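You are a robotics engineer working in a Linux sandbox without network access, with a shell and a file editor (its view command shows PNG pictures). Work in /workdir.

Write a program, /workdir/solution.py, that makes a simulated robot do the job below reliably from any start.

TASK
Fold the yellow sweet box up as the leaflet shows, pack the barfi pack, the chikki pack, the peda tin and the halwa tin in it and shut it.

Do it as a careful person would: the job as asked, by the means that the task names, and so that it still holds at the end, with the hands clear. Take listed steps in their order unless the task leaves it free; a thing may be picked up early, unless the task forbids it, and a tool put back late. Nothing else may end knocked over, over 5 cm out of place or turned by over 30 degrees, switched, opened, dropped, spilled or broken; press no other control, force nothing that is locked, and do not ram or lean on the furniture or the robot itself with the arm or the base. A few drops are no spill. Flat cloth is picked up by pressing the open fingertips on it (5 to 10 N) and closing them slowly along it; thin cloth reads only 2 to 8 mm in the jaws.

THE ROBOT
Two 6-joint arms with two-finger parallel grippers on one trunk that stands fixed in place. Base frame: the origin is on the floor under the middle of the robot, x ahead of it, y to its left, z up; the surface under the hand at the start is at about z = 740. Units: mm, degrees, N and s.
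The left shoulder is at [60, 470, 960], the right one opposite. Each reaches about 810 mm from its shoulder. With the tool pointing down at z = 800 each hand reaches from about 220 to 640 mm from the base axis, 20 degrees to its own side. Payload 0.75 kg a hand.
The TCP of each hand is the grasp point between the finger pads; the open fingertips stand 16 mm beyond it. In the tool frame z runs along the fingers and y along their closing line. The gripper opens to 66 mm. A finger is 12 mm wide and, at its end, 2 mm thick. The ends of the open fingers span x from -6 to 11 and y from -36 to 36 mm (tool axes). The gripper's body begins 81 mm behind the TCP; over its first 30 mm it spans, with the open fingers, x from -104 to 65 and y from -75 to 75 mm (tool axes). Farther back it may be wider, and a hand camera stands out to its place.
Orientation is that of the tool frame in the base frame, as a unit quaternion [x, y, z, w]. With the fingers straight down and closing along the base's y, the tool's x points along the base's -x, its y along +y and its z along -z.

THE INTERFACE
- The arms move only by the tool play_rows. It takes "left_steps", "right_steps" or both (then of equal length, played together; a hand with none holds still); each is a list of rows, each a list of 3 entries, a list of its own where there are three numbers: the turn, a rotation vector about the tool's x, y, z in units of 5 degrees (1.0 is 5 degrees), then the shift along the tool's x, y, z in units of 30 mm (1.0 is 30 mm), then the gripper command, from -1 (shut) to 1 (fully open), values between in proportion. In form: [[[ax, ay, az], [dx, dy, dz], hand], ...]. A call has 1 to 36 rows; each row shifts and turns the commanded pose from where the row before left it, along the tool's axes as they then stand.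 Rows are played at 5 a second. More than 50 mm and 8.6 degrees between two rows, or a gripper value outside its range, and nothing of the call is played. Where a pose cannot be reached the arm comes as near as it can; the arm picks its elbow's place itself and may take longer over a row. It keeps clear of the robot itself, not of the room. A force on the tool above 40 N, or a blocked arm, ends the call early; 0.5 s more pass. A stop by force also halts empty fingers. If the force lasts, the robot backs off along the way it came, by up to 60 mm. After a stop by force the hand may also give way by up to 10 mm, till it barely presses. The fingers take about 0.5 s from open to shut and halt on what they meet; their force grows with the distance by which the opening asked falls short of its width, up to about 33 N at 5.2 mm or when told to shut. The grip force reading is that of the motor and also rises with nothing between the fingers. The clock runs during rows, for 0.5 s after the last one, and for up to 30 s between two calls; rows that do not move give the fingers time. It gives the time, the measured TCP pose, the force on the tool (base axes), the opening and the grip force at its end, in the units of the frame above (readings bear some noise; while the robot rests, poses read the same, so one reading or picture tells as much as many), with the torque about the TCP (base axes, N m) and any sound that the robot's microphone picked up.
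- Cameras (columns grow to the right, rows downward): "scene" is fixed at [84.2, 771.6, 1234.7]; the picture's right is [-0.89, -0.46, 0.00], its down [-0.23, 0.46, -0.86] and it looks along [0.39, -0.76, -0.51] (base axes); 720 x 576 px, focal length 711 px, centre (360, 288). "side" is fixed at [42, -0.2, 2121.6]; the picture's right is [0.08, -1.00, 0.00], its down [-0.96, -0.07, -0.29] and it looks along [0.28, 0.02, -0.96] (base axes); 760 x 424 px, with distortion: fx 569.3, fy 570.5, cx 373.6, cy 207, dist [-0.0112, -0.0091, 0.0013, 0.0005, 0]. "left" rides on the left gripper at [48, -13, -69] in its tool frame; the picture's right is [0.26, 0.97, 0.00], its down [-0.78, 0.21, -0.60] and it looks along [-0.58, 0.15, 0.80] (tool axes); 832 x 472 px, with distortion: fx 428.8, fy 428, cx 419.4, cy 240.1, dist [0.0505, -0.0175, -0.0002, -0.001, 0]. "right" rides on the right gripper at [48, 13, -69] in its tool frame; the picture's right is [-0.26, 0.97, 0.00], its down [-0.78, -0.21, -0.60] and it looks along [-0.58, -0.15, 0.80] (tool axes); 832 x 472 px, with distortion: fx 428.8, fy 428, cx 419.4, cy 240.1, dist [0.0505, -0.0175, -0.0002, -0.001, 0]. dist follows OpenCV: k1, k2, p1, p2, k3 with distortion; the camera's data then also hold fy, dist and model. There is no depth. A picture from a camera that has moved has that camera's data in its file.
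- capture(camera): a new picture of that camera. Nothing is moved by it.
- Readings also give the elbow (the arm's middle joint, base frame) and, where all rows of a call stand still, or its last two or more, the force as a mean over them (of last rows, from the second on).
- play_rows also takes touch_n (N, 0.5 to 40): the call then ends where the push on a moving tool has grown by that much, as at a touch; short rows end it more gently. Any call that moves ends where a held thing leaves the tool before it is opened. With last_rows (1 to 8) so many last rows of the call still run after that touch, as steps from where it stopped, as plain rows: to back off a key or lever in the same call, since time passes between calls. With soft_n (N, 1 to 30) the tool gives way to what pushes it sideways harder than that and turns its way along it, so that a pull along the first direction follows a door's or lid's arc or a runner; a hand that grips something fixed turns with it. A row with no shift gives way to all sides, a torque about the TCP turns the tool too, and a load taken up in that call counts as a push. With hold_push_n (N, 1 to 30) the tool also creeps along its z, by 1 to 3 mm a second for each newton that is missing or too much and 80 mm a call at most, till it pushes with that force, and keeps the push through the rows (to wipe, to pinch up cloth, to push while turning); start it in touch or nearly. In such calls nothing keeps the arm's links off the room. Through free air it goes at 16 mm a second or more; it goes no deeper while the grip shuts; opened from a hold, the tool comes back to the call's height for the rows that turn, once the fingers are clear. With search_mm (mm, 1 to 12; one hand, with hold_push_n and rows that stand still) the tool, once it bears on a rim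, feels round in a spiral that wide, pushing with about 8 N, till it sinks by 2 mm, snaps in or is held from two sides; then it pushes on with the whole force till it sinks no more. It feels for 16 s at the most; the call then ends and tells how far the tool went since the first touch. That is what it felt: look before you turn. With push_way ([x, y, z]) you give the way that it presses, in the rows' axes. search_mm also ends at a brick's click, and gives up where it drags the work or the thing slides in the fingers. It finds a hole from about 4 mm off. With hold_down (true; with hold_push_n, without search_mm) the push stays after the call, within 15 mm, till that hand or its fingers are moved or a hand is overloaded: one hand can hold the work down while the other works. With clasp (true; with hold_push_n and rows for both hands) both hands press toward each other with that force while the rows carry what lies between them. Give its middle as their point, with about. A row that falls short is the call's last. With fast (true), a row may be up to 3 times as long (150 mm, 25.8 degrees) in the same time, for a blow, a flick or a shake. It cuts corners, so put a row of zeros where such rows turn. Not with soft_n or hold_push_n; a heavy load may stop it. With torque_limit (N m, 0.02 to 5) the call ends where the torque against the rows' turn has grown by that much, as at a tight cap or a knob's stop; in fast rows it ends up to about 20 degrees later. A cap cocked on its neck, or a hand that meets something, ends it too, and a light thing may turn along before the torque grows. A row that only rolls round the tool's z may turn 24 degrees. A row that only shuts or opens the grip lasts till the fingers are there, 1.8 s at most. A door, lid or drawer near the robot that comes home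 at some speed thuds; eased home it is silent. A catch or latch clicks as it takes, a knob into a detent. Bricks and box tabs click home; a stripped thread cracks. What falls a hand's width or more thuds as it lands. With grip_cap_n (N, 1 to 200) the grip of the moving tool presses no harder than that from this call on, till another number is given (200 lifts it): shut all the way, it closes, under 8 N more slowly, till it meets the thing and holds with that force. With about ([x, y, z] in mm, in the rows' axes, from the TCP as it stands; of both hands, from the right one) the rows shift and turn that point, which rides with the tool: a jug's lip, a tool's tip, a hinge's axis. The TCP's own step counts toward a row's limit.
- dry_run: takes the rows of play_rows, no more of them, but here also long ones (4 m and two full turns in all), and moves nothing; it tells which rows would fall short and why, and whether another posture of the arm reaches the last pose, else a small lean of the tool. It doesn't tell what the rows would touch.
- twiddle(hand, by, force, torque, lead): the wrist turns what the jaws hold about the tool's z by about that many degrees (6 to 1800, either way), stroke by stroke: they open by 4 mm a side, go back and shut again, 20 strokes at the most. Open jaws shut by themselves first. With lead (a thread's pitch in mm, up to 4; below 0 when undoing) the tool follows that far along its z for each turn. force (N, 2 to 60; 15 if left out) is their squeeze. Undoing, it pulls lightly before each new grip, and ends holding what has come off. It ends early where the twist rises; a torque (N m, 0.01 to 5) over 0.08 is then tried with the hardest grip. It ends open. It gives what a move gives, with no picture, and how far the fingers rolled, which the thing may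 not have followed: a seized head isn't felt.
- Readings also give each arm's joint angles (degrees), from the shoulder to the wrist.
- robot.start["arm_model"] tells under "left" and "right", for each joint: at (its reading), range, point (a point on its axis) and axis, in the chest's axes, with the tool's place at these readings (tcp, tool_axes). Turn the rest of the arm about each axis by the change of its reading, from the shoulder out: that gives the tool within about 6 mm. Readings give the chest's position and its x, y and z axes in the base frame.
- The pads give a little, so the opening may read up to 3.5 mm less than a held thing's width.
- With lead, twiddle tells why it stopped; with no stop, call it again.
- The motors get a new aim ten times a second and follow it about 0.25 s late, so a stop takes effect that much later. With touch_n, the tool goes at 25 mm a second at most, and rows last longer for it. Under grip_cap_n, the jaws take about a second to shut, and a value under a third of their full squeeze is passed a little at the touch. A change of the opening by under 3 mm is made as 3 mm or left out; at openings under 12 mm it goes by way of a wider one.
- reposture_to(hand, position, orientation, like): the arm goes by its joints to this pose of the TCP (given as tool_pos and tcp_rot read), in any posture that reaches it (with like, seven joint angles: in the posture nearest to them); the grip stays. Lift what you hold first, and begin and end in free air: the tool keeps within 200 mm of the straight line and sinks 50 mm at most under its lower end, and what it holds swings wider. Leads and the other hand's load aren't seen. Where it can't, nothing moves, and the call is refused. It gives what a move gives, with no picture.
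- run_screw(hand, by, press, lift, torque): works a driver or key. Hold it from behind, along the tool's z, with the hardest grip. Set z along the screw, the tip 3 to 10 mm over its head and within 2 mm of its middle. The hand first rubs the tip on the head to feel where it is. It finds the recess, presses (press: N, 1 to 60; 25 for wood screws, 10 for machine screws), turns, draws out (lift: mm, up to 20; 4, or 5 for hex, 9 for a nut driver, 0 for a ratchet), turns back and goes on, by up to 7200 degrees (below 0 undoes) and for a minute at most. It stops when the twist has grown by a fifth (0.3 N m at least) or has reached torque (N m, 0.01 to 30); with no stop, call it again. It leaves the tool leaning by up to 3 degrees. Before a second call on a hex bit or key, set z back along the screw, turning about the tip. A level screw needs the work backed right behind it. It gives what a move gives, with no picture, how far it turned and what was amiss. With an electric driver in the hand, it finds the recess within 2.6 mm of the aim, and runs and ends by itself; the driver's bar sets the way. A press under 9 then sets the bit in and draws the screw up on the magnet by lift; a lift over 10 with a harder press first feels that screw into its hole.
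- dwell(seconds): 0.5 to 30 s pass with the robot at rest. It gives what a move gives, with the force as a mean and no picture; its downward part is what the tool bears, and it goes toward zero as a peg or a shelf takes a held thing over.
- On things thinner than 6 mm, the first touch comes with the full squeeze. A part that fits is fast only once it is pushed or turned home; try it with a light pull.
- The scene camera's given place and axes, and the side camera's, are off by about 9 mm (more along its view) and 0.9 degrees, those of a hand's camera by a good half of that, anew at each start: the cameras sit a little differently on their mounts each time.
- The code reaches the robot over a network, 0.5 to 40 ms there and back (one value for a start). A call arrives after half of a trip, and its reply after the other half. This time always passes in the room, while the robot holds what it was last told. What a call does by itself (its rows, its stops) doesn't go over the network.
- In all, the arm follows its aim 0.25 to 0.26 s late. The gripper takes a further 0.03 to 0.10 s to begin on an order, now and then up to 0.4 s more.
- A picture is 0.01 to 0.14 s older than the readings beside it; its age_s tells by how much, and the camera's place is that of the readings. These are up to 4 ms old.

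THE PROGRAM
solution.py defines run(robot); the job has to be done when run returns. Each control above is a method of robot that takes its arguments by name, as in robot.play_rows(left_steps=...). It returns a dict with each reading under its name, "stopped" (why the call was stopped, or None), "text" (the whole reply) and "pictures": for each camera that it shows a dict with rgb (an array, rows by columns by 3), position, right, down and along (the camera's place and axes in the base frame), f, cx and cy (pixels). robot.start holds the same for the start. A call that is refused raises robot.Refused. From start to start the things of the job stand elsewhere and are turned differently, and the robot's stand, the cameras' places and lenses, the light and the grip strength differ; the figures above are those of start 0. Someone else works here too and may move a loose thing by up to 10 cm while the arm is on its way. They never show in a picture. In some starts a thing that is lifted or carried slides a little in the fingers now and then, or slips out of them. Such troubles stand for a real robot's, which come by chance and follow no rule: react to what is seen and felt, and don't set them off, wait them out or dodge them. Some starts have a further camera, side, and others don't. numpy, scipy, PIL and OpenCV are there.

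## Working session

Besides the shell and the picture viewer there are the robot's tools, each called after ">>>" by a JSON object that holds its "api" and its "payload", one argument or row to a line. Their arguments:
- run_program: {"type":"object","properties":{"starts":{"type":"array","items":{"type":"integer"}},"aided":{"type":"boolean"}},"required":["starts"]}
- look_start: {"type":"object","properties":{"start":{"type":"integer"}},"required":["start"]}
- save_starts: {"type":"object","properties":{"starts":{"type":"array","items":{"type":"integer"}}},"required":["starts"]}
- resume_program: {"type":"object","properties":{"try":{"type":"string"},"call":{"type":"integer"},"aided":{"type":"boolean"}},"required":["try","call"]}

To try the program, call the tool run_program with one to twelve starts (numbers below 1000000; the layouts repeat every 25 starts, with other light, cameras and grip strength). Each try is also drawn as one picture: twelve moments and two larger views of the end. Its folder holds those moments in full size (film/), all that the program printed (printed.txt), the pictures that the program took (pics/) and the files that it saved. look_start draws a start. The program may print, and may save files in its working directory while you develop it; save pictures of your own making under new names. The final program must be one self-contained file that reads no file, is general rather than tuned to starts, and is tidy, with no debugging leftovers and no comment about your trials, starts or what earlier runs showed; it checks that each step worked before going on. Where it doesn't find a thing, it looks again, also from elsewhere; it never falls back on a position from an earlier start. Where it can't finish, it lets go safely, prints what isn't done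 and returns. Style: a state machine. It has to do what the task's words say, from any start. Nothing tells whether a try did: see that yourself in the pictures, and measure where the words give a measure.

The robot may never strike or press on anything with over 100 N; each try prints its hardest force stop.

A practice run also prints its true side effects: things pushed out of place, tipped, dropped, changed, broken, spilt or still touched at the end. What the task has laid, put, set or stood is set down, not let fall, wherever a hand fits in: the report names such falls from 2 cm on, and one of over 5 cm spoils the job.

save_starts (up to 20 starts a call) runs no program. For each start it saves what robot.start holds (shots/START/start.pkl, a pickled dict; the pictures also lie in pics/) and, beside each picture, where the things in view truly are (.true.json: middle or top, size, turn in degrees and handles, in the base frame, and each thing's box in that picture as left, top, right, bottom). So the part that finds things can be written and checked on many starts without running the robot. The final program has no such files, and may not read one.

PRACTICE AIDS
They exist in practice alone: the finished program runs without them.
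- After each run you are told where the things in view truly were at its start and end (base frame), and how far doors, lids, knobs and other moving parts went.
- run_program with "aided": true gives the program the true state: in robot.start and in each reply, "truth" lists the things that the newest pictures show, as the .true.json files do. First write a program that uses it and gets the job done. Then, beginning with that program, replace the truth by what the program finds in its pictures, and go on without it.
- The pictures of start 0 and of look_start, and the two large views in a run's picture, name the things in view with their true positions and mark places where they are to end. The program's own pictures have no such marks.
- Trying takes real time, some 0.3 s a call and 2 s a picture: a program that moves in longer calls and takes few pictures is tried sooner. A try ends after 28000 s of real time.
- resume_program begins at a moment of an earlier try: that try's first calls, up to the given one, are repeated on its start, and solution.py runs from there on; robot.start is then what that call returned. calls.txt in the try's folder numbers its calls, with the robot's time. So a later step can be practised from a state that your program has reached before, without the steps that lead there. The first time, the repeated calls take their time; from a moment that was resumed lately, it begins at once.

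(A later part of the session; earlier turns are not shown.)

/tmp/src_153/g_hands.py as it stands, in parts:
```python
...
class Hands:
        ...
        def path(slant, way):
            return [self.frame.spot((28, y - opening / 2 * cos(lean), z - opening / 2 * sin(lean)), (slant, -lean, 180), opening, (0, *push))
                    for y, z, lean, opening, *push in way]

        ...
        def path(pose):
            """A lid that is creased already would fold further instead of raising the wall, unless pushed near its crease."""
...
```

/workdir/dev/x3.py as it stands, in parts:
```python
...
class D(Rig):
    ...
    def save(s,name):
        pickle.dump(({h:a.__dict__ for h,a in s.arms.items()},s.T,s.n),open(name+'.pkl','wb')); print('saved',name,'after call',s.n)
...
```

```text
truly, parts that move: yellow sweet box left front ear turns from 90 (shut) to 0 (open) degrees: -0 at the start, -70.8 to 172 on the way, 89.6 at the end; yellow sweet box left lid wing turns from 90 (shut) to 0 (open) degrees: 0 at the start, 0 to 159.6 on the way, 93.9 at the end; yellow sweet box inner wall turns from 90 (shut) to 0 (open) degrees: -0 at the start, -0 to 134.2 on the way, 91.8 at the end; yellow sweet box wall top turns from 90 (shut) to 0 (open) degrees: -0 at the start, -0 to 93.9 on the way, 88.6 at the end; yellow sweet box front wall turns from 90 (shut) to 0 (open) degrees: -0 at the start, -0.2 to 90.6 on the way, 89.5 at the end; yellow sweet box left back ear turns from 90 (shut) to 0 (open) degrees: 0 at the start, -70.7 to 166.6 on the way, 89.4 at the end; yellow sweet box lid turns from 90 (shut) to 0 (open) degrees: 0 at the start, -0.9 to 92.7 on the way, 92.6 at the end; yellow sweet box back wall turns from 90 (shut) to 0 (open) degrees: -0 at the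 start, -0.9 to 90.5 on the way, 87.5 at the end
The box is folded, packed and shut.

start 209: the program ran to its end; ended at 1494 s after 582 calls; force stops 0; side effects: none; picture: runs/153_start209/film.png
truly, at the start (base frame, mm): yellow sweet box middle [457.0, -111.0, 741.0], turned -10.0 degrees; barfi pack middle [644.0, -427.0, 751.0], turned 45.0 degrees; yellow sweet box inside top [457.0, -110.0, 743.0], turned -10.0 degrees; chikki pack middle [443.0, -365.0, 750.0], turned -69.0 degrees; peda tin middle [435.0, 243.0, 751.0], turned 167.0 degrees; halwa tin middle [590.0, 332.0, 751.0], turned -38.0 degrees; yellow sweet box left front ear middle [335.0, -189.0, 741.0], turned to -0.0 degrees (shut 90.0, open 0.0); yellow sweet box front wall middle [440.0, -207.0, 741.0], turned to -0.0 degrees (shut 90.0, open 0.0); yellow sweet box wall top middle [435.0, -236.0, 741.0], turned to -0.0 degrees (shut 90.0, open 0.0); yellow sweet box inner wall middle [430.0, -264.0, 741.0], turned to -0.0 degrees (shut 90.0, open 0.0); yellow sweet box left side middle [352.0, -93.0, 741.0], turned to -0.0 degrees (shut 90.0, open 0.0); yellow sweet box left lid wing middle [396.0, 95.0, 741.0], turned to 0.0 degrees (shut 90.0, open 0.0); yellow sweet box left back ear middle [369.0, 3.0, 741.0], turned to 0.0 degrees (shut 90.0, open 0.0); yellow sweet box right front ear middle [545.0, -226.0, 741.0], turned to -0.0 degrees (shut 90.0, open 0.0); yellow sweet box lid middle [490.0, 75.0, 741.0], turned to -0.0 degrees (shut 90.0, open 0.0); yellow sweet box right side middle [563.0, -130.0, 741.0], turned to -0.0 degrees (shut 90.0, open 0.0)
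truly, at the end (base frame, mm): yellow sweet box middle [376.0, 12.0, 741.0], turned 1.0 degrees; barfi pack middle [412.0, -3.0, 754.0], turned 0.0 degrees; yellow sweet box inside top [376.0, 14.0, 743.0], turned 1.0 degrees; peda tin middle [409.0, 45.0, 754.0], turned 170.0 degrees; halwa tin middle [346.0, 51.0, 754.0], turned -38.0 degrees; yellow sweet box back wall middle [375.0, 85.0, 767.0], turned to 87.6 degrees (shut 90.0, open 0.0); yellow sweet box right back ear middle [428.0, 81.0, 767.0], turned to 89.4 degrees (shut 90.0, open 0.0); yellow sweet box wall top middle [377.0, -57.0, 793.0], turned to 87.1 degrees (shut 90.0, open 0.0); yellow sweet box left back ear middle [322.0, 80.0, 767.0], turned to 89.4 degrees (shut 90.0, open 0.0); yellow sweet box front wall middle [377.0, -60.0, 767.0], turned to 89.4 degrees (shut 90.0, open 0.0); yellow sweet box inner wall middle [377.0, -53.0, 768.0], turned to 92.1 degrees (shut 90.0, open 0.0); yellow sweet box left front ear middle [324.0, -57.0, 767.0], turned to 89.6 degrees (shut 90.0, open 0.0); yellow sweet box lid flap middle [377.0, -48.0, 771.0], turned to 87.0 degrees (shut 90.0, open 0.0); yellow sweet box lid middle [376.0, 19.0, 792.0], turned to 92.7 degrees (shut 90.0, open 0.0); yellow sweet box right lid wing middle [451.0, 17.0, 773.0], turned to 94.6 degrees (shut 90.0, open 0.0); yellow sweet box left lid wing middle [300.0, 15.0, 773.0], turned to 94.2 degrees (shut 90.0, open 0.0)
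truly, parts that move: yellow sweet box left front ear turns from 90 (shut) to 0 (open) degrees: -0 at the start, -67.1 to 172 on the way, 89.6 at the end; yellow sweet box front wall turns from 90 (shut) to 0 (open) degrees: -0 at the start, -0.2 to 90.6 on the way, 89.4 at the end; yellow sweet box wall top turns from 90 (shut) to 0 (open) degrees: -0 at the start, -0 to 92.9 on the way, 87.1 at the end; yellow sweet box inner wall turns from 90 (shut) to 0 (open) degrees: -0 at the start, -0 to 134.5 on the way, 92.1 at the end; yellow sweet box left side turns from 90 (shut) to 0 (open) degrees: -0 at the start, -0 to 157.4 on the way, 89.5 at the end; yellow sweet box left lid wing turns from 90 (shut) to 0 (open) degrees: 0 at the start, 0 to 160.9 on the way, 94.2 at the end; yellow sweet box left back ear turns from 90 (shut) to 0 (open) degrees: 0 at the start, -67.1 to 164.3 on the way, 89.4 at the end; yellow sweet box right front ear turns from 90 (shut) to 0 (open) degrees: -0 at the start, -75.4 to 171.9 on the way, 89.6 at the end
Starting the step 'pack' over: the chikki pack is no longer where it was seen
The box is folded, packed and shut.

start 210: the program ran to its end; ended at 1431 s after 575 calls; force stops 0; side effects: none; picture: runs/153_start210/film.png
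truly, at the start (base frame, mm): yellow sweet box middle [434.0, -116.0, 741.0], turned 12.0 degrees; barfi pack middle [447.0, -443.0, 751.0], turned -180.0 degrees; yellow sweet box inside top [433.0, -114.0, 743.0], turned 12.0 degrees; chikki pack middle [638.0, -434.0, 750.0], turned 126.0 degrees; peda tin middle [523.0, 320.0, 751.0], turned 35.0 degrees; halwa tin middle [334.0, 274.0, 751.0], turned -97.0 degrees; yellow sweet box left front ear middle [350.0, -234.0, 741.0], turned to -0.0 degrees (shut 90.0, open 0.0); yellow sweet box left side middle [329.0, -138.0, 741.0], turned to -0.0 degrees (shut 90.0, open 0.0); yellow sweet box front wall middle [454.0, -211.0, 741.0], turned to -0.0 degrees (shut 90.0, open 0.0); yellow sweet box wall top middle [460.0, -239.0, 741.0], turned to -0.0 degrees (shut 90.0, open 0.0); yellow sweet box inner wall middle [466.0, -267.0, 741.0], turned to -0.0 degrees (shut 90.0, open 0.0); yellow sweet box lid middle [394.0, 69.0, 741.0], turned to -0.0 degrees (shut 90.0, open 0.0); yellow sweet box left lid wing middle [299.0, 52.0, 741.0], turned to 0.0 degrees (shut 90.0, open 0.0); yellow sweet box lid flap middle [376.0, 155.0, 741.0], turned to 0.0 degrees (shut 90.0, open 0.0); yellow sweet box left back ear middle [309.0, -44.0, 741.0], turned to 0.0 degrees (shut 90.0, open 0.0); yellow sweet box back wall middle [413.0, -21.0, 741.0], turned to -0.0 degrees (shut 90.0, open 0.0)
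truly, at the end (base frame, mm): yellow sweet box middle [373.0, 7.0, 741.0], turned 1.0 degrees; barfi pack middle [409.0, -7.0, 754.0], turned -179.0 degrees; yellow sweet box inside top [373.0, 9.0, 743.0], turned 1.0 degrees; chikki pack middle [337.0, -12.0, 753.0], turned -178.0 degrees; peda tin middle [405.0, 45.0, 754.0], turned 37.0 degrees; halwa tin middle [343.0, 44.0, 754.0], turned -97.0 degrees; yellow sweet box back wall middle [371.0, 80.0, 767.0], turned to 87.5 degrees (shut 90.0, open 0.0); yellow sweet box wall top middle [375.0, -61.0, 793.0], turned to 87.9 degrees (shut 90.0, open 0.0); yellow sweet box right back ear middle [424.0, 77.0, 767.0], turned to 89.4 degrees (shut 90.0, open 0.0); yellow sweet box left back ear middle [318.0, 75.0, 767.0], turned to 89.4 degrees (shut 90.0, open 0.0); yellow sweet box front wall middle [375.0, -64.0, 767.0], turned to 89.4 degrees (shut 90.0, open 0.0); yellow sweet box inner wall middle [375.0, -57.0, 768.0], turned to 91.3 degrees (shut 90.0, open 0.0); yellow sweet box left front ear middle [322.0, -62.0, 767.0], turned to 89.6 degrees (shut 90.0, open 0.0); yellow sweet box lid flap middle [375.0, -53.0, 772.0], turned to 87.5 degrees (shut 90.0, open 0.0); yellow sweet box right front ear middle [427.0, -60.0, 767.0], turned to 89.6 degrees (shut 90.0, open 0.0); yellow sweet box lid middle [373.0, 15.0, 793.0], turned to 92.2 degrees (shut 90.0, open 0.0)
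truly, parts that move: yellow sweet box left front ear turns from 90 (shut) to 0 (open) degrees: -0 at the start, -65.3 to 172 on the way, 89.6 at the end; yellow sweet box left side turns from 90 (shut) to 0 (open) degrees: -0 at the start, -0 to 156.8 on the way, 89.6 at the end; yellow sweet box front wall turns from 90 (shut) to 0 (open) degrees: -0 at the start, -0.2 to 90.6 on the way, 89.4 at the end; yellow sweet box wall top turns from 90 (shut) to 0 (open) degrees: -0 at the start, -0 to 93.9 on the way, 87.9 at the end; yellow sweet box inner wall turns from 90 (shut) to 0 (open) degrees: -0 at the start, -0 to 135.4 on the way, 91.3 at the end; yellow sweet box lid turns from 90 (shut) to 0 (open) degrees: -0 at the start, -1 to 92.3 on the way, 92.2 at the end; yellow sweet box left lid wing turns from 90 (shut) to 0 (open) degrees: 0 at the start, 0 to 160.6 on the way, 91.9 at the end; yellow sweet box lid flap turns from 90 (shut) to 0 (open) degrees: 0 at the start, 0 to 108.1 on the way, 87.5 at the end
The box is folded, packed and shut.

start 211: the program ran to its end; ended at 1506 s after 596 calls; force stops 0; side effects: none; picture: runs/153_start211/film.png
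truly, at the start (base frame, mm): yellow sweet box middle [477.0, -68.0, 741.0], turned 22.0 degrees; barfi pack middle [383.0, -371.0, 751.0], turned 85.0 degrees; yellow sweet box inside top [476.0, -66.0, 743.0], turned 22.0 degrees; chikki pack middle [621.0, -398.0, 750.0], turned -154.0 degrees; peda tin middle [543.0, 289.0, 751.0], turned 105.0 degrees; halwa tin middle [659.0, 149.0, 751.0], turned 12.0 degrees; yellow sweet box left front ear middle [413.0, -198.0, 741.0], turned to -0.0 degrees (shut 90.0, open 0.0); yellow sweet box left side middle [377.0, -107.0, 741.0], turned to -0.0 degrees (shut 90.0, open 0.0); yellow sweet box front wall middle [513.0, -158.0, 741.0], turned to -0.0 degrees (shut 90.0, open 0.0); yellow sweet box wall top middle [523.0, -185.0, 741.0], turned to -0.0 degrees (shut 90.0, open 0.0); yellow sweet box inner wall middle [534.0, -211.0, 741.0], turned to -0.0 degrees (shut 90.0, open 0.0); yellow sweet box left lid wing middle [316.0, 76.0, 741.0], turned to 0.0 degrees (shut 90.0, open 0.0); yellow sweet box left back ear middle [342.0, -17.0, 741.0], turned to 0.0 degrees (shut 90.0, open 0.0); yellow sweet box lid middle [407.0, 108.0, 741.0], turned to 0.0 degrees (shut 90.0, open 0.0); yellow sweet box lid flap middle [375.0, 190.0, 741.0], turned to 0.0 degrees (shut 90.0, open 0.0); yellow sweet box back wall middle [441.0, 23.0, 741.0], turned to -0.0 degrees (shut 90.0, open 0.0)
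truly, at the end (base frame, mm): yellow sweet box middle [375.0, 8.0, 741.0], turned 2.0 degrees; barfi pack middle [414.0, -8.0, 754.0], turned 1.0 degrees; yellow sweet box inside top [375.0, 10.0, 743.0], turned 2.0 degrees; chikki pack middle [340.0, -11.0, 753.0], turned -179.0 degrees; peda tin middle [406.0, 43.0, 754.0], turned 107.0 degrees; halwa tin middle [343.0, 44.0, 754.0], turned 12.0 degrees; yellow sweet box back wall middle [373.0, 81.0, 767.0], turned to 87.5 degrees (shut 90.0, open 0.0); yellow sweet box wall top middle [377.0, -60.0, 793.0], turned to 88.1 degrees (shut 90.0, open 0.0); yellow sweet box right back ear middle [426.0, 78.0, 767.0], turned to 89.4 degrees (shut 90.0, open 0.0); yellow sweet box left back ear middle [320.0, 75.0, 767.0], turned to 89.4 degrees (shut 90.0, open 0.0); yellow sweet box front wall middle [377.0, -64.0, 767.0], turned to 89.4 degrees (shut 90.0, open 0.0); yellow sweet box inner wall middle [377.0, -57.0, 768.0], turned to 91.1 degrees (shut 90.0, open 0.0); yellow sweet box right front ear middle [429.0, -59.0, 767.0], turned to 89.6 degrees (shut 90.0, open 0.0); yellow sweet box lid flap middle [376.0, -52.0, 772.0], turned to 87.5 degrees (shut 90.0, open 0.0); yellow sweet box lid middle [375.0, 15.0, 793.0], turned to 92.1 degrees (shut 90.0, open 0.0); yellow sweet box right lid wing middle [449.0, 14.0, 774.0], turned to 96.4 degrees (shut 90.0, open 0.0)
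truly, parts that move: yellow sweet box left front ear turns from 90 (shut) to 0 (open) degrees: -0 at the start, -71.1 to 170.5 on the way, 89.6 at the end; yellow sweet box left side turns from 90 (shut) to 0 (open) degrees: -0 at the start, -0 to 158.6 on the way, 89.6 at the end; yellow sweet box front wall turns from 90 (shut) to 0 (open) degrees: -0 at the start, -0.2 to 90.6 on the way, 89.4 at the end; yellow sweet box wall top turns from 90 (shut) to 0 (open) degrees: -0 at the start, -0 to 92.9 on the way, 88.1 at the end; yellow sweet box inner wall turns from 90 (shut) to 0 (open) degrees: -0 at the start, -0 to 123.8 on the way, 91.1 at the end; yellow sweet box left lid wing turns from 90 (shut) to 0 (open) degrees: 0 at the start, 0 to 160.5 on the way, 94.7 at the end; yellow sweet box left back ear turns from 90 (shut) to 0 (open) degrees: 0 at the start, -71.1 to 171.6 on the way, 89.4 at the end; yellow sweet box lid turns from 90 (shut) to 0 (open) degrees: 0 at the start, -1.2 to 92.2 on the way, 92.1 at the end
The box is folded, packed and shut.

start 212: the program ran to its end; ended at 1440 s after 580 calls; force stops 0; side effects: none; picture: runs/153_start212/film.png
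truly, at the start (base frame, mm): yellow sweet box middle [398.0, -97.0, 741.0], turned -25.0 degrees; barfi pack middle [507.0, -298.0, 751.0], turned 14.0 degrees; yellow sweet box inside top [399.0, -95.0, 743.0], turned -25.0 degrees; chikki pack middle [494.0, -445.0, 750.0], turned -92.0 degrees; peda tin middle [468.0, 346.0, 751.0], turned 108.0 degrees; halwa tin middle [276.0, 226.0, 751.0], turned -4.0 degrees; yellow sweet box left lid wing middle [393.0, 118.0, 741.0], turned to 0.0 degrees (shut 90.0, open 0.0); yellow sweet box left back ear middle [343.0, 36.0, 741.0], turned to 0.0 degrees (shut 90.0, open 0.0); yellow sweet box right front ear middle [454.0, -231.0, 741.0], turned to -0.0 degrees (shut 90.0, open 0.0); yellow sweet box lid middle [479.0, 75.0, 741.0], turned to -0.0 degrees (shut 90.0, open 0.0); yellow sweet box back wall middle [440.0, -9.0, 741.0], turned to -0.0 degrees (shut 90.0, open 0.0); yellow sweet box inner wall middle [332.0, -237.0, 741.0], turned to -0.0 degrees (shut 90.0, open 0.0); yellow sweet box wall top middle [344.0, -211.0, 741.0], turned to -0.0 degrees (shut 90.0, open 0.0); yellow sweet box left side middle [301.0, -51.0, 741.0], turned to -0.0 degrees (shut 90.0, open 0.0); yellow sweet box front wall middle [357.0, -185.0, 741.0], turned to -0.0 degrees (shut 90.0, open 0.0); yellow sweet box lid flap middle [516.0, 154.0, 741.0], turned to 0.0 degrees (shut 90.0, open 0.0)
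truly, at the end (base frame, mm): yellow sweet box middle [373.0, 8.0, 741.0], turned 1.0 degrees; barfi pack middle [407.0, -8.0, 754.0], turned 1.0 degrees; yellow sweet box inside top [373.0, 10.0, 743.0], turned 1.0 degrees; chikki pack middle [335.0, -9.0, 753.0], turned -179.0 degrees; peda tin middle [405.0, 44.0, 754.0], turned 109.0 degrees; halwa tin middle [341.0, 46.0, 754.0], turned -4.0 degrees; yellow sweet box back wall middle [372.0, 81.0, 767.0], turned to 87.6 degrees (shut 90.0, open 0.0); yellow sweet box wall top middle [375.0, -60.0, 793.0], turned to 88.4 degrees (shut 90.0, open 0.0); yellow sweet box right back ear middle [425.0, 78.0, 767.0], turned to 89.5 degrees (shut 90.0, open 0.0); yellow sweet box left back ear middle [319.0, 76.0, 767.0], turned to 89.5 degrees (shut 90.0, open 0.0); yellow sweet box front wall middle [375.0, -63.0, 767.0], turned to 89.4 degrees (shut 90.0, open 0.0); yellow sweet box inner wall middle [375.0, -56.0, 768.0], turned to 90.8 degrees (shut 90.0, open 0.0); yellow sweet box right front ear middle [427.0, -59.0, 767.0], turned to 89.6 degrees (shut 90.0, open 0.0); yellow sweet box left front ear middle [322.0, -61.0, 767.0], turned to 89.6 degrees (shut 90.0, open 0.0); yellow sweet box lid flap middle [374.0, -52.0, 768.0], turned to 85.7 degrees (shut 90.0, open 0.0); yellow sweet box lid middle [373.0, 15.0, 791.0], turned to 94.0 degrees (shut 90.0, open 0.0)
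truly, parts that move: yellow sweet box left lid wing turns from 90 (shut) to 0 (open) degrees: 0 at the start, 0 to 161 on the way, 91.5 at the end; yellow sweet box left back ear turns from 90 (shut) to 0 (open) degrees: 0 at the start, -72 to 165.4 on the way, 89.5 at the end; yellow sweet box right front ear turns from 90 (shut) to 0 (open) degrees: -0 at the start, -71.5 to 172 on the way, 89.6 at the end; yellow sweet box lid turns from 90 (shut) to 0 (open) degrees: -0 at the start, -1.2 to 94.2 on the way, 94 at the end; yellow sweet box back wall turns from 90 (shut) to 0 (open) degrees: -0 at the start, -0.7 to 90.5 on the way, 87.6 at the end; yellow sweet box inner wall turns from 90 (shut) to 0 (open) degrees: -0 at the start, -0 to 134.1 on the way, 90.8 at the end; yellow sweet box wall top turns from 90 (shut) to 0 (open) degrees: -0 at the start, -0 to 93.9 on the way, 88.4 at the end; yellow sweet box left side turns from 90 (shut) to 0 (open) degrees: -0 at the start, -0 to 158.9 on the way, 89.1 at the end
Starting the step 'pack' over: the barfi pack is no longer where it was seen
The box is folded, packed and shut.

start 213: the program ran to its end; ended at 1577 s after 628 calls; force stops 0; side effects: none; picture: runs/153_start213/film.png
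truly, at the start (base frame, mm): yellow sweet box middle [408.0, 91.0, 741.0], turned -165.0 degrees; barfi pack middle [348.0, -486.0, 751.0], turned 25.0 degrees; yellow sweet box inside top [408.0, 90.0, 743.0], turned -165.0 degrees; chikki pack middle [358.0, -345.0, 750.0], turned 7.0 degrees; peda tin middle [390.0, 305.0, 751.0], turned -169.0 degrees; halwa tin middle [698.0, 348.0, 751.0], turned 164.0 degrees; yellow sweet box front wall middle [382.0, 185.0, 741.0], turned to -0.0 degrees (shut 90.0, open 0.0); yellow sweet box right lid wing middle [364.0, -119.0, 741.0], turned to 0.0 degrees (shut 90.0, open 0.0); yellow sweet box wall top middle [375.0, 213.0, 741.0], turned to -0.0 degrees (shut 90.0, open 0.0); yellow sweet box lid middle [456.0, -91.0, 741.0], turned to 0.0 degrees (shut 90.0, open 0.0); yellow sweet box inner wall middle [368.0, 241.0, 741.0], turned to -0.0 degrees (shut 90.0, open 0.0); yellow sweet box lid flap middle [479.0, -176.0, 741.0], turned to 0.0 degrees (shut 90.0, open 0.0); yellow sweet box right front ear middle [279.0, 158.0, 741.0], turned to -0.0 degrees (shut 90.0, open 0.0); yellow sweet box left front ear middle [486.0, 213.0, 741.0], turned to -0.0 degrees (shut 90.0, open 0.0); yellow sweet box right back ear middle [329.0, -30.0, 741.0], turned to 0.0 degrees (shut 90.0, open 0.0); yellow sweet box right side middle [304.0, 64.0, 741.0], turned to -0.0 degrees (shut 90.0, open 0.0)
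truly, at the end (base frame, mm): yellow sweet box middle [376.0, -11.0, 741.0], turned 179.0 degrees; barfi pack middle [410.0, 4.0, 754.0], turned -1.0 degrees; yellow sweet box inside top [376.0, -12.0, 743.0], turned 179.0 degrees; chikki pack middle [340.0, 4.0, 753.0], turned -1.0 degrees; peda tin middle [411.0, -50.0, 754.0], turned -170.0 degrees; halwa tin middle [347.0, -46.0, 754.0], turned 103.0 degrees; yellow sweet box back wall middle [375.0, -83.0, 767.0], turned to 87.6 degrees (shut 90.0, open 0.0); yellow sweet box wall top middle [377.0, 58.0, 793.0], turned to 88.2 degrees (shut 90.0, open 0.0); yellow sweet box left back ear middle [428.0, -80.0, 767.0], turned to 89.4 degrees (shut 90.0, open 0.0); yellow sweet box right back ear middle [322.0, -79.0, 767.0], turned to 89.4 degrees (shut 90.0, open 0.0); yellow sweet box front wall middle [377.0, 61.0, 767.0], turned to 89.5 degrees (shut 90.0, open 0.0); yellow sweet box inner wall middle [377.0, 55.0, 768.0], turned to 92.3 degrees (shut 90.0, open 0.0); yellow sweet box left front ear middle [429.0, 57.0, 767.0], turned to 89.6 degrees (shut 90.0, open 0.0); yellow sweet box right front ear middle [324.0, 58.0, 767.0], turned to 89.6 degrees (shut 90.0, open 0.0); yellow sweet box lid flap middle [377.0, 50.0, 770.0], turned to 85.4 degrees (shut 90.0, open 0.0); yellow sweet box lid middle [376.0, -18.0, 792.0], turned to 93.0 degrees (shut 90.0, open 0.0)
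truly, parts that move: yellow sweet box front wall turns from 90 (shut) to 0 (open) degrees: -0 at the start, -0.2 to 90.5 on the way, 89.5 at the end; yellow sweet box right lid wing turns from 90 (shut) to 0 (open) degrees: 0 at the start, 0 to 163.6 on the way, 93 at the end; yellow sweet box wall top turns from 90 (shut) to 0 (open) degrees: -0 at the start, -0 to 93.7 on the way, 88.2 at the end; yellow sweet box lid turns from 90 (shut) to 0 (open) degrees: 0 at the start, -0.8 to 94.8 on the way, 93 at the end; yellow sweet box inner wall turns from 90 (shut) to 0 (open) degrees: -0 at the start, -0 to 129.2 on the way, 92.3 at the end; yellow sweet box lid flap turns from 90 (shut) to 0 (open) degrees: 0 at the start, 0 to 112.7 on the way, 85.4 at the end; yellow sweet box right front ear turns from 90 (shut) to 0 (open) degrees: -0 at the start, -73.3 to 172 on the way, 89.6 at the end; yellow sweet box left front ear turns from 90 (shut) to 0 (open) degrees: -0 at the start, -75.3 to 171.5 on the way, 89.6 at the end
Starting the step 'pack' over: the chikki pack is no longer where it was seen
The box is folded, packed and shut.

start 214: the program ran to its end; ended at 1591 s after 648 calls; force stops 2, the hardest at 40 N; side effects: none; picture: runs/153_start214/film.png
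truly, at the start (base frame, mm): yellow sweet box middle [407.0, -36.0, 741.0], turned 32.0 degrees; barfi pack middle [323.0, -366.0, 751.0], turned -104.0 degrees; yellow sweet box inside top [406.0, -35.0, 743.0], turned 32.0 degrees; chikki pack middle [641.0, -400.0, 750.0], turned 0.0 degrees; peda tin middle [493.0, 300.0, 751.0], turned -91.0 degrees; halwa tin middle [421.0, 371.0, 751.0], turned -90.0 degrees; yellow sweet box left front ear middle [369.0, -176.0, 741.0], turned to -0.0 degrees (shut 90.0, open 0.0); yellow sweet box wall top middle [474.0, -143.0, 741.0], turned to -0.0 degrees (shut 90.0, open 0.0); yellow sweet box front wall middle [459.0, -119.0, 741.0], turned to -0.0 degrees (shut 90.0, open 0.0); yellow sweet box left side middle [317.0, -93.0, 741.0], turned to -0.0 degrees (shut 90.0, open 0.0); yellow sweet box inner wall middle [490.0, -167.0, 741.0], turned to -0.0 degrees (shut 90.0, open 0.0); yellow sweet box lid middle [307.0, 124.0, 741.0], turned to -0.0 degrees (shut 90.0, open 0.0); yellow sweet box left lid wing middle [223.0, 75.0, 741.0], turned to 0.0 degrees (shut 90.0, open 0.0); yellow sweet box lid flap middle [260.0, 198.0, 741.0], turned to 0.0 degrees (shut 90.0, open 0.0); yellow sweet box back wall middle [356.0, 46.0, 741.0], turned to -0.0 degrees (shut 90.0, open 0.0); yellow sweet box left back ear middle [265.0, -11.0, 741.0], turned to 0.0 degrees (shut 90.0, open 0.0)
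truly, at the end (base frame, mm): yellow sweet box middle [384.0, 19.0, 741.0], turned 0.0 degrees; barfi pack middle [416.0, 2.0, 754.0], turned 179.0 degrees; yellow sweet box inside top [384.0, 21.0, 743.0], turned 0.0 degrees; chikki pack middle [346.0, 1.0, 753.0], turned 0.0 degrees; peda tin middle [420.0, 50.0, 754.0], turned -90.0 degrees; halwa tin middle [353.0, 47.0, 754.0], turned -89.0 degrees; yellow sweet box back wall middle [383.0, 92.0, 767.0], turned to 87.7 degrees (shut 90.0, open 0.0); yellow sweet box right back ear middle [436.0, 88.0, 767.0], turned to 89.5 degrees (shut 90.0, open 0.0); yellow sweet box left back ear middle [330.0, 87.0, 767.0], turned to 89.5 degrees (shut 90.0, open 0.0); yellow sweet box wall top middle [384.0, -49.0, 793.0], turned to 88.2 degrees (shut 90.0, open 0.0); yellow sweet box front wall middle [384.0, -53.0, 767.0], turned to 89.4 degrees (shut 90.0, open 0.0); yellow sweet box inner wall middle [384.0, -46.0, 768.0], turned to 91.0 degrees (shut 90.0, open 0.0); yellow sweet box right front ear middle [437.0, -49.0, 767.0], turned to 89.6 degrees (shut 90.0, open 0.0); yellow sweet box left front ear middle [332.0, -50.0, 767.0], turned to 89.6 degrees (shut 90.0, open 0.0); yellow sweet box lid flap middle [384.0, -41.0, 765.0], turned to 84.6 degrees (shut 90.0, open 0.0); yellow sweet box lid middle [384.0, 26.0, 789.0], turned to 95.1 degrees (shut 90.0, open 0.0)
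truly, parts that move: yellow sweet box left front ear turns from 90 (shut) to 0 (open) degrees: -0 at the start, -68.2 to 172 on the way, 89.6 at the end; yellow sweet box wall top turns from 90 (shut) to 0 (open) degrees: -0 at the start, -0 to 93.8 on the way, 88.2 at the end; yellow sweet box front wall turns from 90 (shut) to 0 (open) degrees: -0 at the start, -0.2 to 90.7 on the way, 89.4 at the end; yellow sweet box left side turns from 90 (shut) to 0 (open) degrees: -0 at the start, -0 to 157.7 on the way, 89.8 at the end; yellow sweet box inner wall turns from 90 (shut) to 0 (open) degrees: -0 at the start, -0 to 121.4 on the way, 91 at the end; yellow sweet box lid turns from 90 (shut) to 0 (open) degrees: -0 at the start, -0.7 to 95.3 on the way, 95.1 at the end; yellow sweet box left lid wing turns from 90 (shut) to 0 (open) degrees: 0 at the start, 0 to 161.6 on the way, 88.7 at the end; yellow sweet box lid flap turns from 90 (shut) to 0 (open) degrees: 0 at the start, -11.6 to 121 on the way, 84.6 at the end
Starting the step 'fold back' over: stopped in row 4 (left hand): the force on the tool passed its limit at 40 N (the readings are from after the stop); the commanded pose is now the measured one
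Starting the step 'pack' over: stopped in row 6 (left hand): the held thing left the tool; the commanded pose is now the measured one
Starting the step 'shut' over: stopped in row 27 (left hand): the force on the tool passed its limit at 40 N (the readings are from after the stop); the commanded pose is now the measured one
The box is folded, packed and shut.

start 215: the program ran to its end; ended at 1389 s after 557 calls; force stops 0; side effects: none; picture: runs/153_start215/film.png
truly, at the start (base frame, mm): yellow sweet box middle [411.0, -100.0, 741.0], turned 25.0 degrees; barfi pack middle [260.0, -327.0, 751.0], turned -118.0 degrees; yellow sweet box inside top [410.0, -99.0, 743.0], turned 25.0 degrees; chikki pack middle [498.0, -320.0, 750.0], turned -57.0 degrees; peda tin middle [269.0, 257.0, 751.0], turned 82.0 degrees; halwa tin middle [280.0, 412.0, 751.0], turned -146.0 degrees; yellow sweet box left front ear middle [355.0, -234.0, 741.0], turned to -0.0 degrees (shut 90.0, open 0.0); yellow sweet box front wall middle [452.0, -189.0, 741.0], turned to -0.0 degrees (shut 90.0, open 0.0); yellow sweet box wall top middle [464.0, -215.0, 741.0], turned to -0.0 degrees (shut 90.0, open 0.0); yellow sweet box inner wall middle [476.0, -241.0, 741.0], turned to -0.0 degrees (shut 90.0, open 0.0); yellow sweet box left side middle [314.0, -145.0, 741.0], turned to -0.0 degrees (shut 90.0, open 0.0); yellow sweet box lid middle [332.0, 71.0, 741.0], turned to -0.0 degrees (shut 90.0, open 0.0); yellow sweet box right lid wing middle [418.0, 115.0, 741.0], turned to 0.0 degrees (shut 90.0, open 0.0); yellow sweet box lid flap middle [295.0, 151.0, 741.0], turned to 0.0 degrees (shut 90.0, open 0.0); yellow sweet box back wall middle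 [370.0, -12.0, 741.0], turned to -0.0 degrees (shut 90.0, open 0.0); yellow sweet box right front ear middle [549.0, -144.0, 741.0], turned to -0.0 degrees (shut 90.0, open 0.0)
truly, at the end (base frame, mm): yellow sweet box middle [366.0, 11.0, 741.0], turned 1.0 degrees; barfi pack middle [403.0, -3.0, 754.0], turned -179.0 degrees; yellow sweet box inside top [366.0, 12.0, 743.0], turned 1.0 degrees; peda tin middle [399.0, 49.0, 754.0], turned 82.0 degrees; halwa tin middle [337.0, 47.0, 754.0], turned -145.0 degrees; yellow sweet box back wall middle [364.0, 83.0, 767.0], turned to 87.5 degrees (shut 90.0, open 0.0); yellow sweet box right back ear middle [418.0, 80.0, 767.0], turned to 89.4 degrees (shut 90.0, open 0.0); yellow sweet box wall top middle [368.0, -58.0, 793.0], turned to 84.4 degrees (shut 90.0, open 0.0); yellow sweet box left back ear middle [311.0, 78.0, 767.0], turned to 89.4 degrees (shut 90.0, open 0.0); yellow sweet box front wall middle [368.0, -61.0, 767.0], turned to 89.5 degrees (shut 90.0, open 0.0); yellow sweet box inner wall middle [368.0, -54.0, 768.0], turned to 94.7 degrees (shut 90.0, open 0.0); yellow sweet box left front ear middle [315.0, -59.0, 767.0], turned to 89.6 degrees (shut 90.0, open 0.0); yellow sweet box right front ear middle [420.0, -56.0, 767.0], turned to 89.6 degrees (shut 90.0, open 0.0); yellow sweet box lid flap middle [368.0, -50.0, 772.0], turned to 87.4 degrees (shut 90.0, open 0.0); yellow sweet box lid middle [366.0, 18.0, 793.0], turned to 92.2 degrees (shut 90.0, open 0.0); yellow sweet box right lid wing middle [442.0, 17.0, 774.0], turned to 92.4 degrees (shut 90.0, open 0.0)
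truly, parts that move: yellow sweet box left front ear turns from 90 (shut) to 0 (open) degrees: -0 at the start, -68.9 to 168.6 on the way, 89.6 at the end; yellow sweet box front wall turns from 90 (shut) to 0 (open) degrees: -0 at the start, -0.2 to 90.6 on the way, 89.5 at the end; yellow sweet box wall top turns from 90 (shut) to 0 (open) degrees: -0 at the start, -0 to 90 on the way, 84.4 at the end; yellow sweet box inner wall turns from 90 (shut) to 0 (open) degrees: -0 at the start, -0 to 130.9 on the way, 94.7 at the end; yellow sweet box left side turns from 90 (shut) to 0 (open) degrees: -0 at the start, -0 to 157.9 on the way, 89.2 at the end; yellow sweet box lid turns from 90 (shut) to 0 (open) degrees: -0 at the start, -1.3 to 92.3 on the way, 92.2 at the end; yellow sweet box right lid wing turns from 90 (shut) to 0 (open) degrees: 0 at the start, 0 to 168.8 on the way, 92.4 at the end; yellow sweet box lid flap turns from 90 (shut) to 0 (open) degrees: 0 at the start, 0 to 110.5 on the way, 87.4 at the end
Starting the step 'pack' over: stopped in row 8 (right hand): the held thing left the tool; the commanded pose is now the measured one
The box is folded, packed and shut.
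```

```bash
cd /workdir; cat > /tmp/sheet.py <<'E'
import sys,glob,re,os
from PIL import Image, ImageDraw
import numpy as np, cv2
runs=sys.argv[1:]
W,H=250,200
o=Image.new('RGB',(W*5,H*2*((len(runs)+4)//5)))
for k,r in enumerate(runs):
    sc=sorted(glob.glob(r+'/pics/*_scene.png'),key=lambda f:int(os.path.basename(f).split('_')[0]))
    nums=[int(os.path.basename(f).split('_')[0]) for f in sc]
    def pic(n,which):
        return Image.open(glob.glob('%s/pics/%03d_*.png'%(r,n-which))[0]).convert('RGB')
    which=1 if int(r.split('start')[1])%25 not in (1,13,17,19,22) else 2
    def reds(im):
        h=cv2.cvtColor(np.array(im),cv2.COLOR_RGB2HSV)[100:330,280:560]
        return ((h[...,0]>45)&(h[...,0]<80)&(h[...,1]>90)).sum()
    pre=next(n for n in nums[::-1][1:] if reds(pic(n,which))>300) if any(reds(pic(n,which))>300 for n in nums[::-1][1:4]) else nums[-2]
    for j,n in enumerate((pre,nums[-1])):
        im=pic(n,which).crop((232,20,632,340)).resize((W,H))
        ImageDraw.Draw(im).text((3,3),'%s #%d'%(r.split('start')[1],n),fill='white')
        o.paste(im,(W*(k%5),H*(2*(k//5)+j)))
o.save('v/chk.png')
E
python3 /tmp/sheet.py runs/153_start*
```

```text
(no output)
```

View /workdir/v/chk.png

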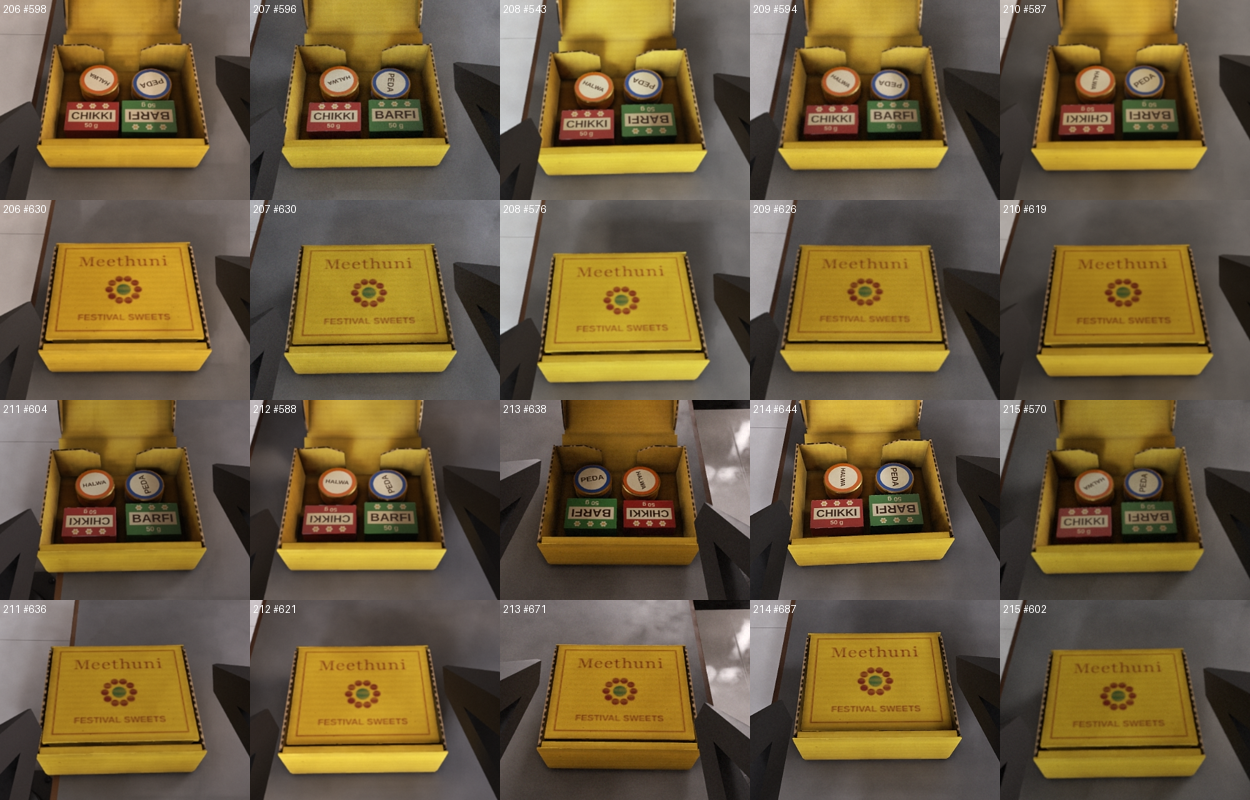

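>>> {"api": "run_program", "payload": {
  "starts": [216,217,218,219,220,221,222,223,224,1351,4427,9004]
}}

```text
start 216: the program ran to its end; ended at 1387 s after 552 calls; force stops 0; side effects: none; picture: runs/154_start216/film.png
truly, at the start (base frame, mm): yellow sweet box middle [392.0, -33.0, 741.0], turned 32.0 degrees; barfi pack middle [351.0, -310.0, 751.0], turned 18.0 degrees; yellow sweet box inside top [391.0, -32.0, 743.0], turned 32.0 degrees; chikki pack middle [459.0, -300.0, 750.0], turned 171.0 degrees; peda tin middle [421.0, 297.0, 751.0], turned 98.0 degrees; halwa tin middle [599.0, 259.0, 751.0], turned -72.0 degrees; yellow sweet box left front ear middle [354.0, -173.0, 741.0], turned to -0.0 degrees (shut 90.0, open 0.0); yellow sweet box left side middle [302.0, -91.0, 741.0], turned to -0.0 degrees (shut 90.0, open 0.0); yellow sweet box back wall middle [340.0, 49.0, 741.0], turned to -0.0 degrees (shut 90.0, open 0.0); yellow sweet box lid middle [290.0, 127.0, 741.0], turned to -0.0 degrees (shut 90.0, open 0.0); yellow sweet box right lid wing middle [370.0, 181.0, 741.0], turned to 0.0 degrees (shut 90.0, open 0.0); yellow sweet box right back ear middle [430.0, 106.0, 741.0], turned to 0.0 degrees (shut 90.0, open 0.0); yellow sweet box front wall middle [444.0, -115.0, 741.0], turned to -0.0 degrees (shut 90.0, open 0.0); yellow sweet box wall top middle [460.0, -139.0, 741.0], turned to -0.0 degrees (shut 90.0, open 0.0); yellow sweet box left back ear middle [250.0, -9.0, 741.0], turned to 0.0 degrees (shut 90.0, open 0.0); yellow sweet box inner wall middle [475.0, -163.0, 741.0], turned to -0.0 degrees (shut 90.0, open 0.0)
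truly, at the end (base frame, mm): yellow sweet box middle [375.0, 7.0, 741.0], turned 0.0 degrees; barfi pack middle [409.0, -10.0, 754.0], turned 0.0 degrees; yellow sweet box inside top [375.0, 9.0, 743.0], turned 0.0 degrees; peda tin middle [410.0, 39.0, 754.0], turned 101.0 degrees; halwa tin middle [344.0, 42.0, 754.0], turned -73.0 degrees; yellow sweet box back wall middle [375.0, 80.0, 767.0], turned to 87.5 degrees (shut 90.0, open 0.0); yellow sweet box wall top middle [375.0, -61.0, 793.0], turned to 87.3 degrees (shut 90.0, open 0.0); yellow sweet box right back ear middle [428.0, 76.0, 767.0], turned to 89.4 degrees (shut 90.0, open 0.0); yellow sweet box left back ear middle [321.0, 76.0, 767.0], turned to 89.4 degrees (shut 90.0, open 0.0); yellow sweet box front wall middle [375.0, -65.0, 767.0], turned to 89.4 degrees (shut 90.0, open 0.0); yellow sweet box right front ear middle [428.0, -61.0, 767.0], turned to 89.6 degrees (shut 90.0, open 0.0); yellow sweet box inner wall middle [375.0, -57.0, 768.0], turned to 91.9 degrees (shut 90.0, open 0.0); yellow sweet box lid flap middle [375.0, -53.0, 771.0], turned to 87.1 degrees (shut 90.0, open 0.0); yellow sweet box left front ear middle [323.0, -61.0, 767.0], turned to 89.6 degrees (shut 90.0, open 0.0); yellow sweet box lid middle [375.0, 14.0, 792.0], turned to 92.6 degrees (shut 90.0, open 0.0); yellow sweet box right lid wing middle [452.0, 12.0, 773.0], turned to 89.9 degrees (shut 90.0, open 0.0)
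truly, parts that move: yellow sweet box left front ear turns from 90 (shut) to 0 (open) degrees: -0 at the start, -68.9 to 169 on the way, 89.6 at the end; yellow sweet box left side turns from 90 (shut) to 0 (open) degrees: -0 at the start, -0 to 157.9 on the way, 89.1 at the end; yellow sweet box back wall turns from 90 (shut) to 0 (open) degrees: -0 at the start, -0.7 to 90.5 on the way, 87.5 at the end; yellow sweet box lid turns from 90 (shut) to 0 (open) degrees: -0 at the start, -1 to 92.6 on the way, 92.6 at the end; yellow sweet box right lid wing turns from 90 (shut) to 0 (open) degrees: 0 at the start, 0 to 172 on the way, 89.9 at the end; yellow sweet box right back ear turns from 90 (shut) to 0 (open) degrees: 0 at the start, -74.4 to 172 on the way, 89.4 at the end; yellow sweet box front wall turns from 90 (shut) to 0 (open) degrees: -0 at the start, -0.2 to 90.6 on the way, 89.4 at the end; yellow sweet box wall top turns from 90 (shut) to 0 (open) degrees: -0 at the start, -0 to 93.7 on the way, 87.3 at the end
Starting the step 'pack' over: the peda tin is no longer where it was seen
The box is folded, packed and shut.

start 217: the program ran to its end; ended at 1893 s after 757 calls; force stops 3, the hardest at 40 N; side effects: none; picture: runs/154_start217/film.png
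truly, at the start (base frame, mm): yellow sweet box middle [434.0, 8.0, 741.0], turned -151.0 degrees; barfi pack middle [412.0, -322.0, 751.0], turned -109.0 degrees; yellow sweet box inside top [435.0, 7.0, 743.0], turned -151.0 degrees; chikki pack middle [653.0, -400.0, 750.0], turned -80.0 degrees; peda tin middle [543.0, 407.0, 751.0], turned -70.0 degrees; halwa tin middle [585.0, 283.0, 751.0], turned -109.0 degrees; yellow sweet box right back ear middle [388.0, -129.0, 741.0], turned to 0.0 degrees (shut 90.0, open 0.0); yellow sweet box right lid wing middle [444.0, -207.0, 741.0], turned to 0.0 degrees (shut 90.0, open 0.0); yellow sweet box right side middle [340.0, -44.0, 741.0], turned to -0.0 degrees (shut 90.0, open 0.0); yellow sweet box lid middle [526.0, -157.0, 741.0], turned to 0.0 degrees (shut 90.0, open 0.0); yellow sweet box back wall middle [481.0, -77.0, 741.0], turned to -0.0 degrees (shut 90.0, open 0.0); yellow sweet box inner wall middle [358.0, 143.0, 741.0], turned to 0.0 degrees (shut 90.0, open 0.0); yellow sweet box lid flap middle [569.0, -233.0, 741.0], turned to 0.0 degrees (shut 90.0, open 0.0); yellow sweet box wall top middle [372.0, 118.0, 741.0], turned to -0.0 degrees (shut 90.0, open 0.0); yellow sweet box front wall middle [386.0, 93.0, 741.0], turned to -0.0 degrees (shut 90.0, open 0.0); yellow sweet box right front ear middle [293.0, 41.0, 741.0], turned to -0.0 degrees (shut 90.0, open 0.0)
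truly, at the end (base frame, mm): yellow sweet box middle [386.0, -20.0, 741.0], turned -179.0 degrees; barfi pack middle [420.0, -12.0, 754.0], turned -179.0 degrees; yellow sweet box inside top [386.0, -22.0, 743.0], turned -179.0 degrees; chikki pack middle [351.0, -10.0, 753.0], turned 1.0 degrees; peda tin middle [423.0, -59.0, 754.0], turned -69.0 degrees; halwa tin middle [359.0, -60.0, 754.0], turned -107.0 degrees; yellow sweet box wall top middle [385.0, 89.0, 780.0], turned to 50.9 degrees (shut 90.0, open 0.0); yellow sweet box back wall middle [387.0, -93.0, 767.0], turned to 87.6 degrees (shut 90.0, open 0.0); yellow sweet box left back ear middle [440.0, -88.0, 767.0], turned to 89.5 degrees (shut 90.0, open 0.0); yellow sweet box inner wall middle [385.0, 64.0, 789.0], turned to 73.1 degrees (shut 90.0, open 0.0); yellow sweet box front wall middle [385.0, 70.0, 759.0], turned to 43.1 degrees (shut 90.0, open 0.0); yellow sweet box left front ear middle [437.0, 50.0, 767.0], turned to 87.4 degrees (shut 90.0, open 0.0); yellow sweet box right front ear middle [333.0, 49.0, 767.0], turned to 87.5 degrees (shut 90.0, open 0.0); yellow sweet box lid flap middle [385.0, 43.0, 768.0], turned to 79.3 degrees (shut 90.0, open 0.0); yellow sweet box lid middle [386.0, -27.0, 791.0], turned to 93.8 degrees (shut 90.0, open 0.0); yellow sweet box right lid wing middle [310.0, -25.0, 771.0], turned to 91.2 degrees (shut 90.0, open 0.0)
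truly, parts that move: yellow sweet box right back ear turns from 90 (shut) to 0 (open) degrees: 0 at the start, -72 to 170.8 on the way, 89.5 at the end; yellow sweet box right lid wing turns from 90 (shut) to 0 (open) degrees: 0 at the start, 0 to 160.8 on the way, 91.2 at the end; yellow sweet box right side turns from 90 (shut) to 0 (open) degrees: -0 at the start, -0 to 158.9 on the way, 90.7 at the end; yellow sweet box lid turns from 90 (shut) to 0 (open) degrees: 0 at the start, -0.3 to 95.4 on the way, 93.8 at the end; yellow sweet box back wall turns from 90 (shut) to 0 (open) degrees: -0 at the start, -0.8 to 90.5 on the way, 87.6 at the end; yellow sweet box inner wall turns from 90 (shut) to 0 (open) degrees: 0 at the start, 0 to 133 on the way, 73.1 at the end; yellow sweet box lid flap turns from 90 (shut) to 0 (open) degrees: 0 at the start, -12.2 to 123.9 on the way, 79.3 at the end; yellow sweet box wall top turns from 90 (shut) to 0 (open) degrees: -0 at the start, -0 to 93.4 on the way, 50.9 at the end
Starting the step 'fold back' over: stopped in row 9 (left hand): the force on the tool passed its limit at 40 N (the readings are from after the stop); the commanded pose is now the measured one
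Starting the step 'fold back' over: stopped in row 3 (right hand): the force on the tool passed its limit at 40 N (the readings are from after the stop); the commanded pose is now the measured one
Starting the step 'shut' over: stopped in row 5 (right hand): the force on the tool passed its limit at 40 N (the readings are from after the stop); the commanded pose is now the measured one
The box is folded, packed and shut.

start 218: the program ran to its end; ended at 1479 s after 572 calls; force stops 0; side effects: none; picture: runs/154_start218/film.png
truly, at the start (base frame, mm): yellow sweet box middle [443.0, -50.0, 741.0], turned -17.0 degrees; barfi pack middle [417.0, -397.0, 751.0], turned 49.0 degrees; yellow sweet box inside top [444.0, -49.0, 743.0], turned -17.0 degrees; chikki pack middle [536.0, -305.0, 750.0], turned -164.0 degrees; peda tin middle [474.0, 359.0, 751.0], turned -38.0 degrees; halwa tin middle [597.0, 395.0, 751.0], turned 76.0 degrees; yellow sweet box left front ear middle [312.0, -111.0, 741.0], turned to -0.0 degrees (shut 90.0, open 0.0); yellow sweet box front wall middle [414.0, -143.0, 741.0], turned to -0.0 degrees (shut 90.0, open 0.0); yellow sweet box wall top middle [405.0, -171.0, 741.0], turned to -0.0 degrees (shut 90.0, open 0.0); yellow sweet box inner wall middle [397.0, -198.0, 741.0], turned to -0.0 degrees (shut 90.0, open 0.0); yellow sweet box left side middle [341.0, -18.0, 741.0], turned to -0.0 degrees (shut 90.0, open 0.0); yellow sweet box left back ear middle [370.0, 74.0, 741.0], turned to 0.0 degrees (shut 90.0, open 0.0); yellow sweet box left lid wing middle [409.0, 162.0, 741.0], turned to 0.0 degrees (shut 90.0, open 0.0); yellow sweet box right front ear middle [516.0, -175.0, 741.0], turned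 to -0.0 degrees (shut 90.0, open 0.0); yellow sweet box back wall middle [472.0, 42.0, 741.0], turned to -0.0 degrees (shut 90.0, open 0.0); yellow sweet box right side middle [545.0, -83.0, 741.0], turned to -0.0 degrees (shut 90.0, open 0.0)
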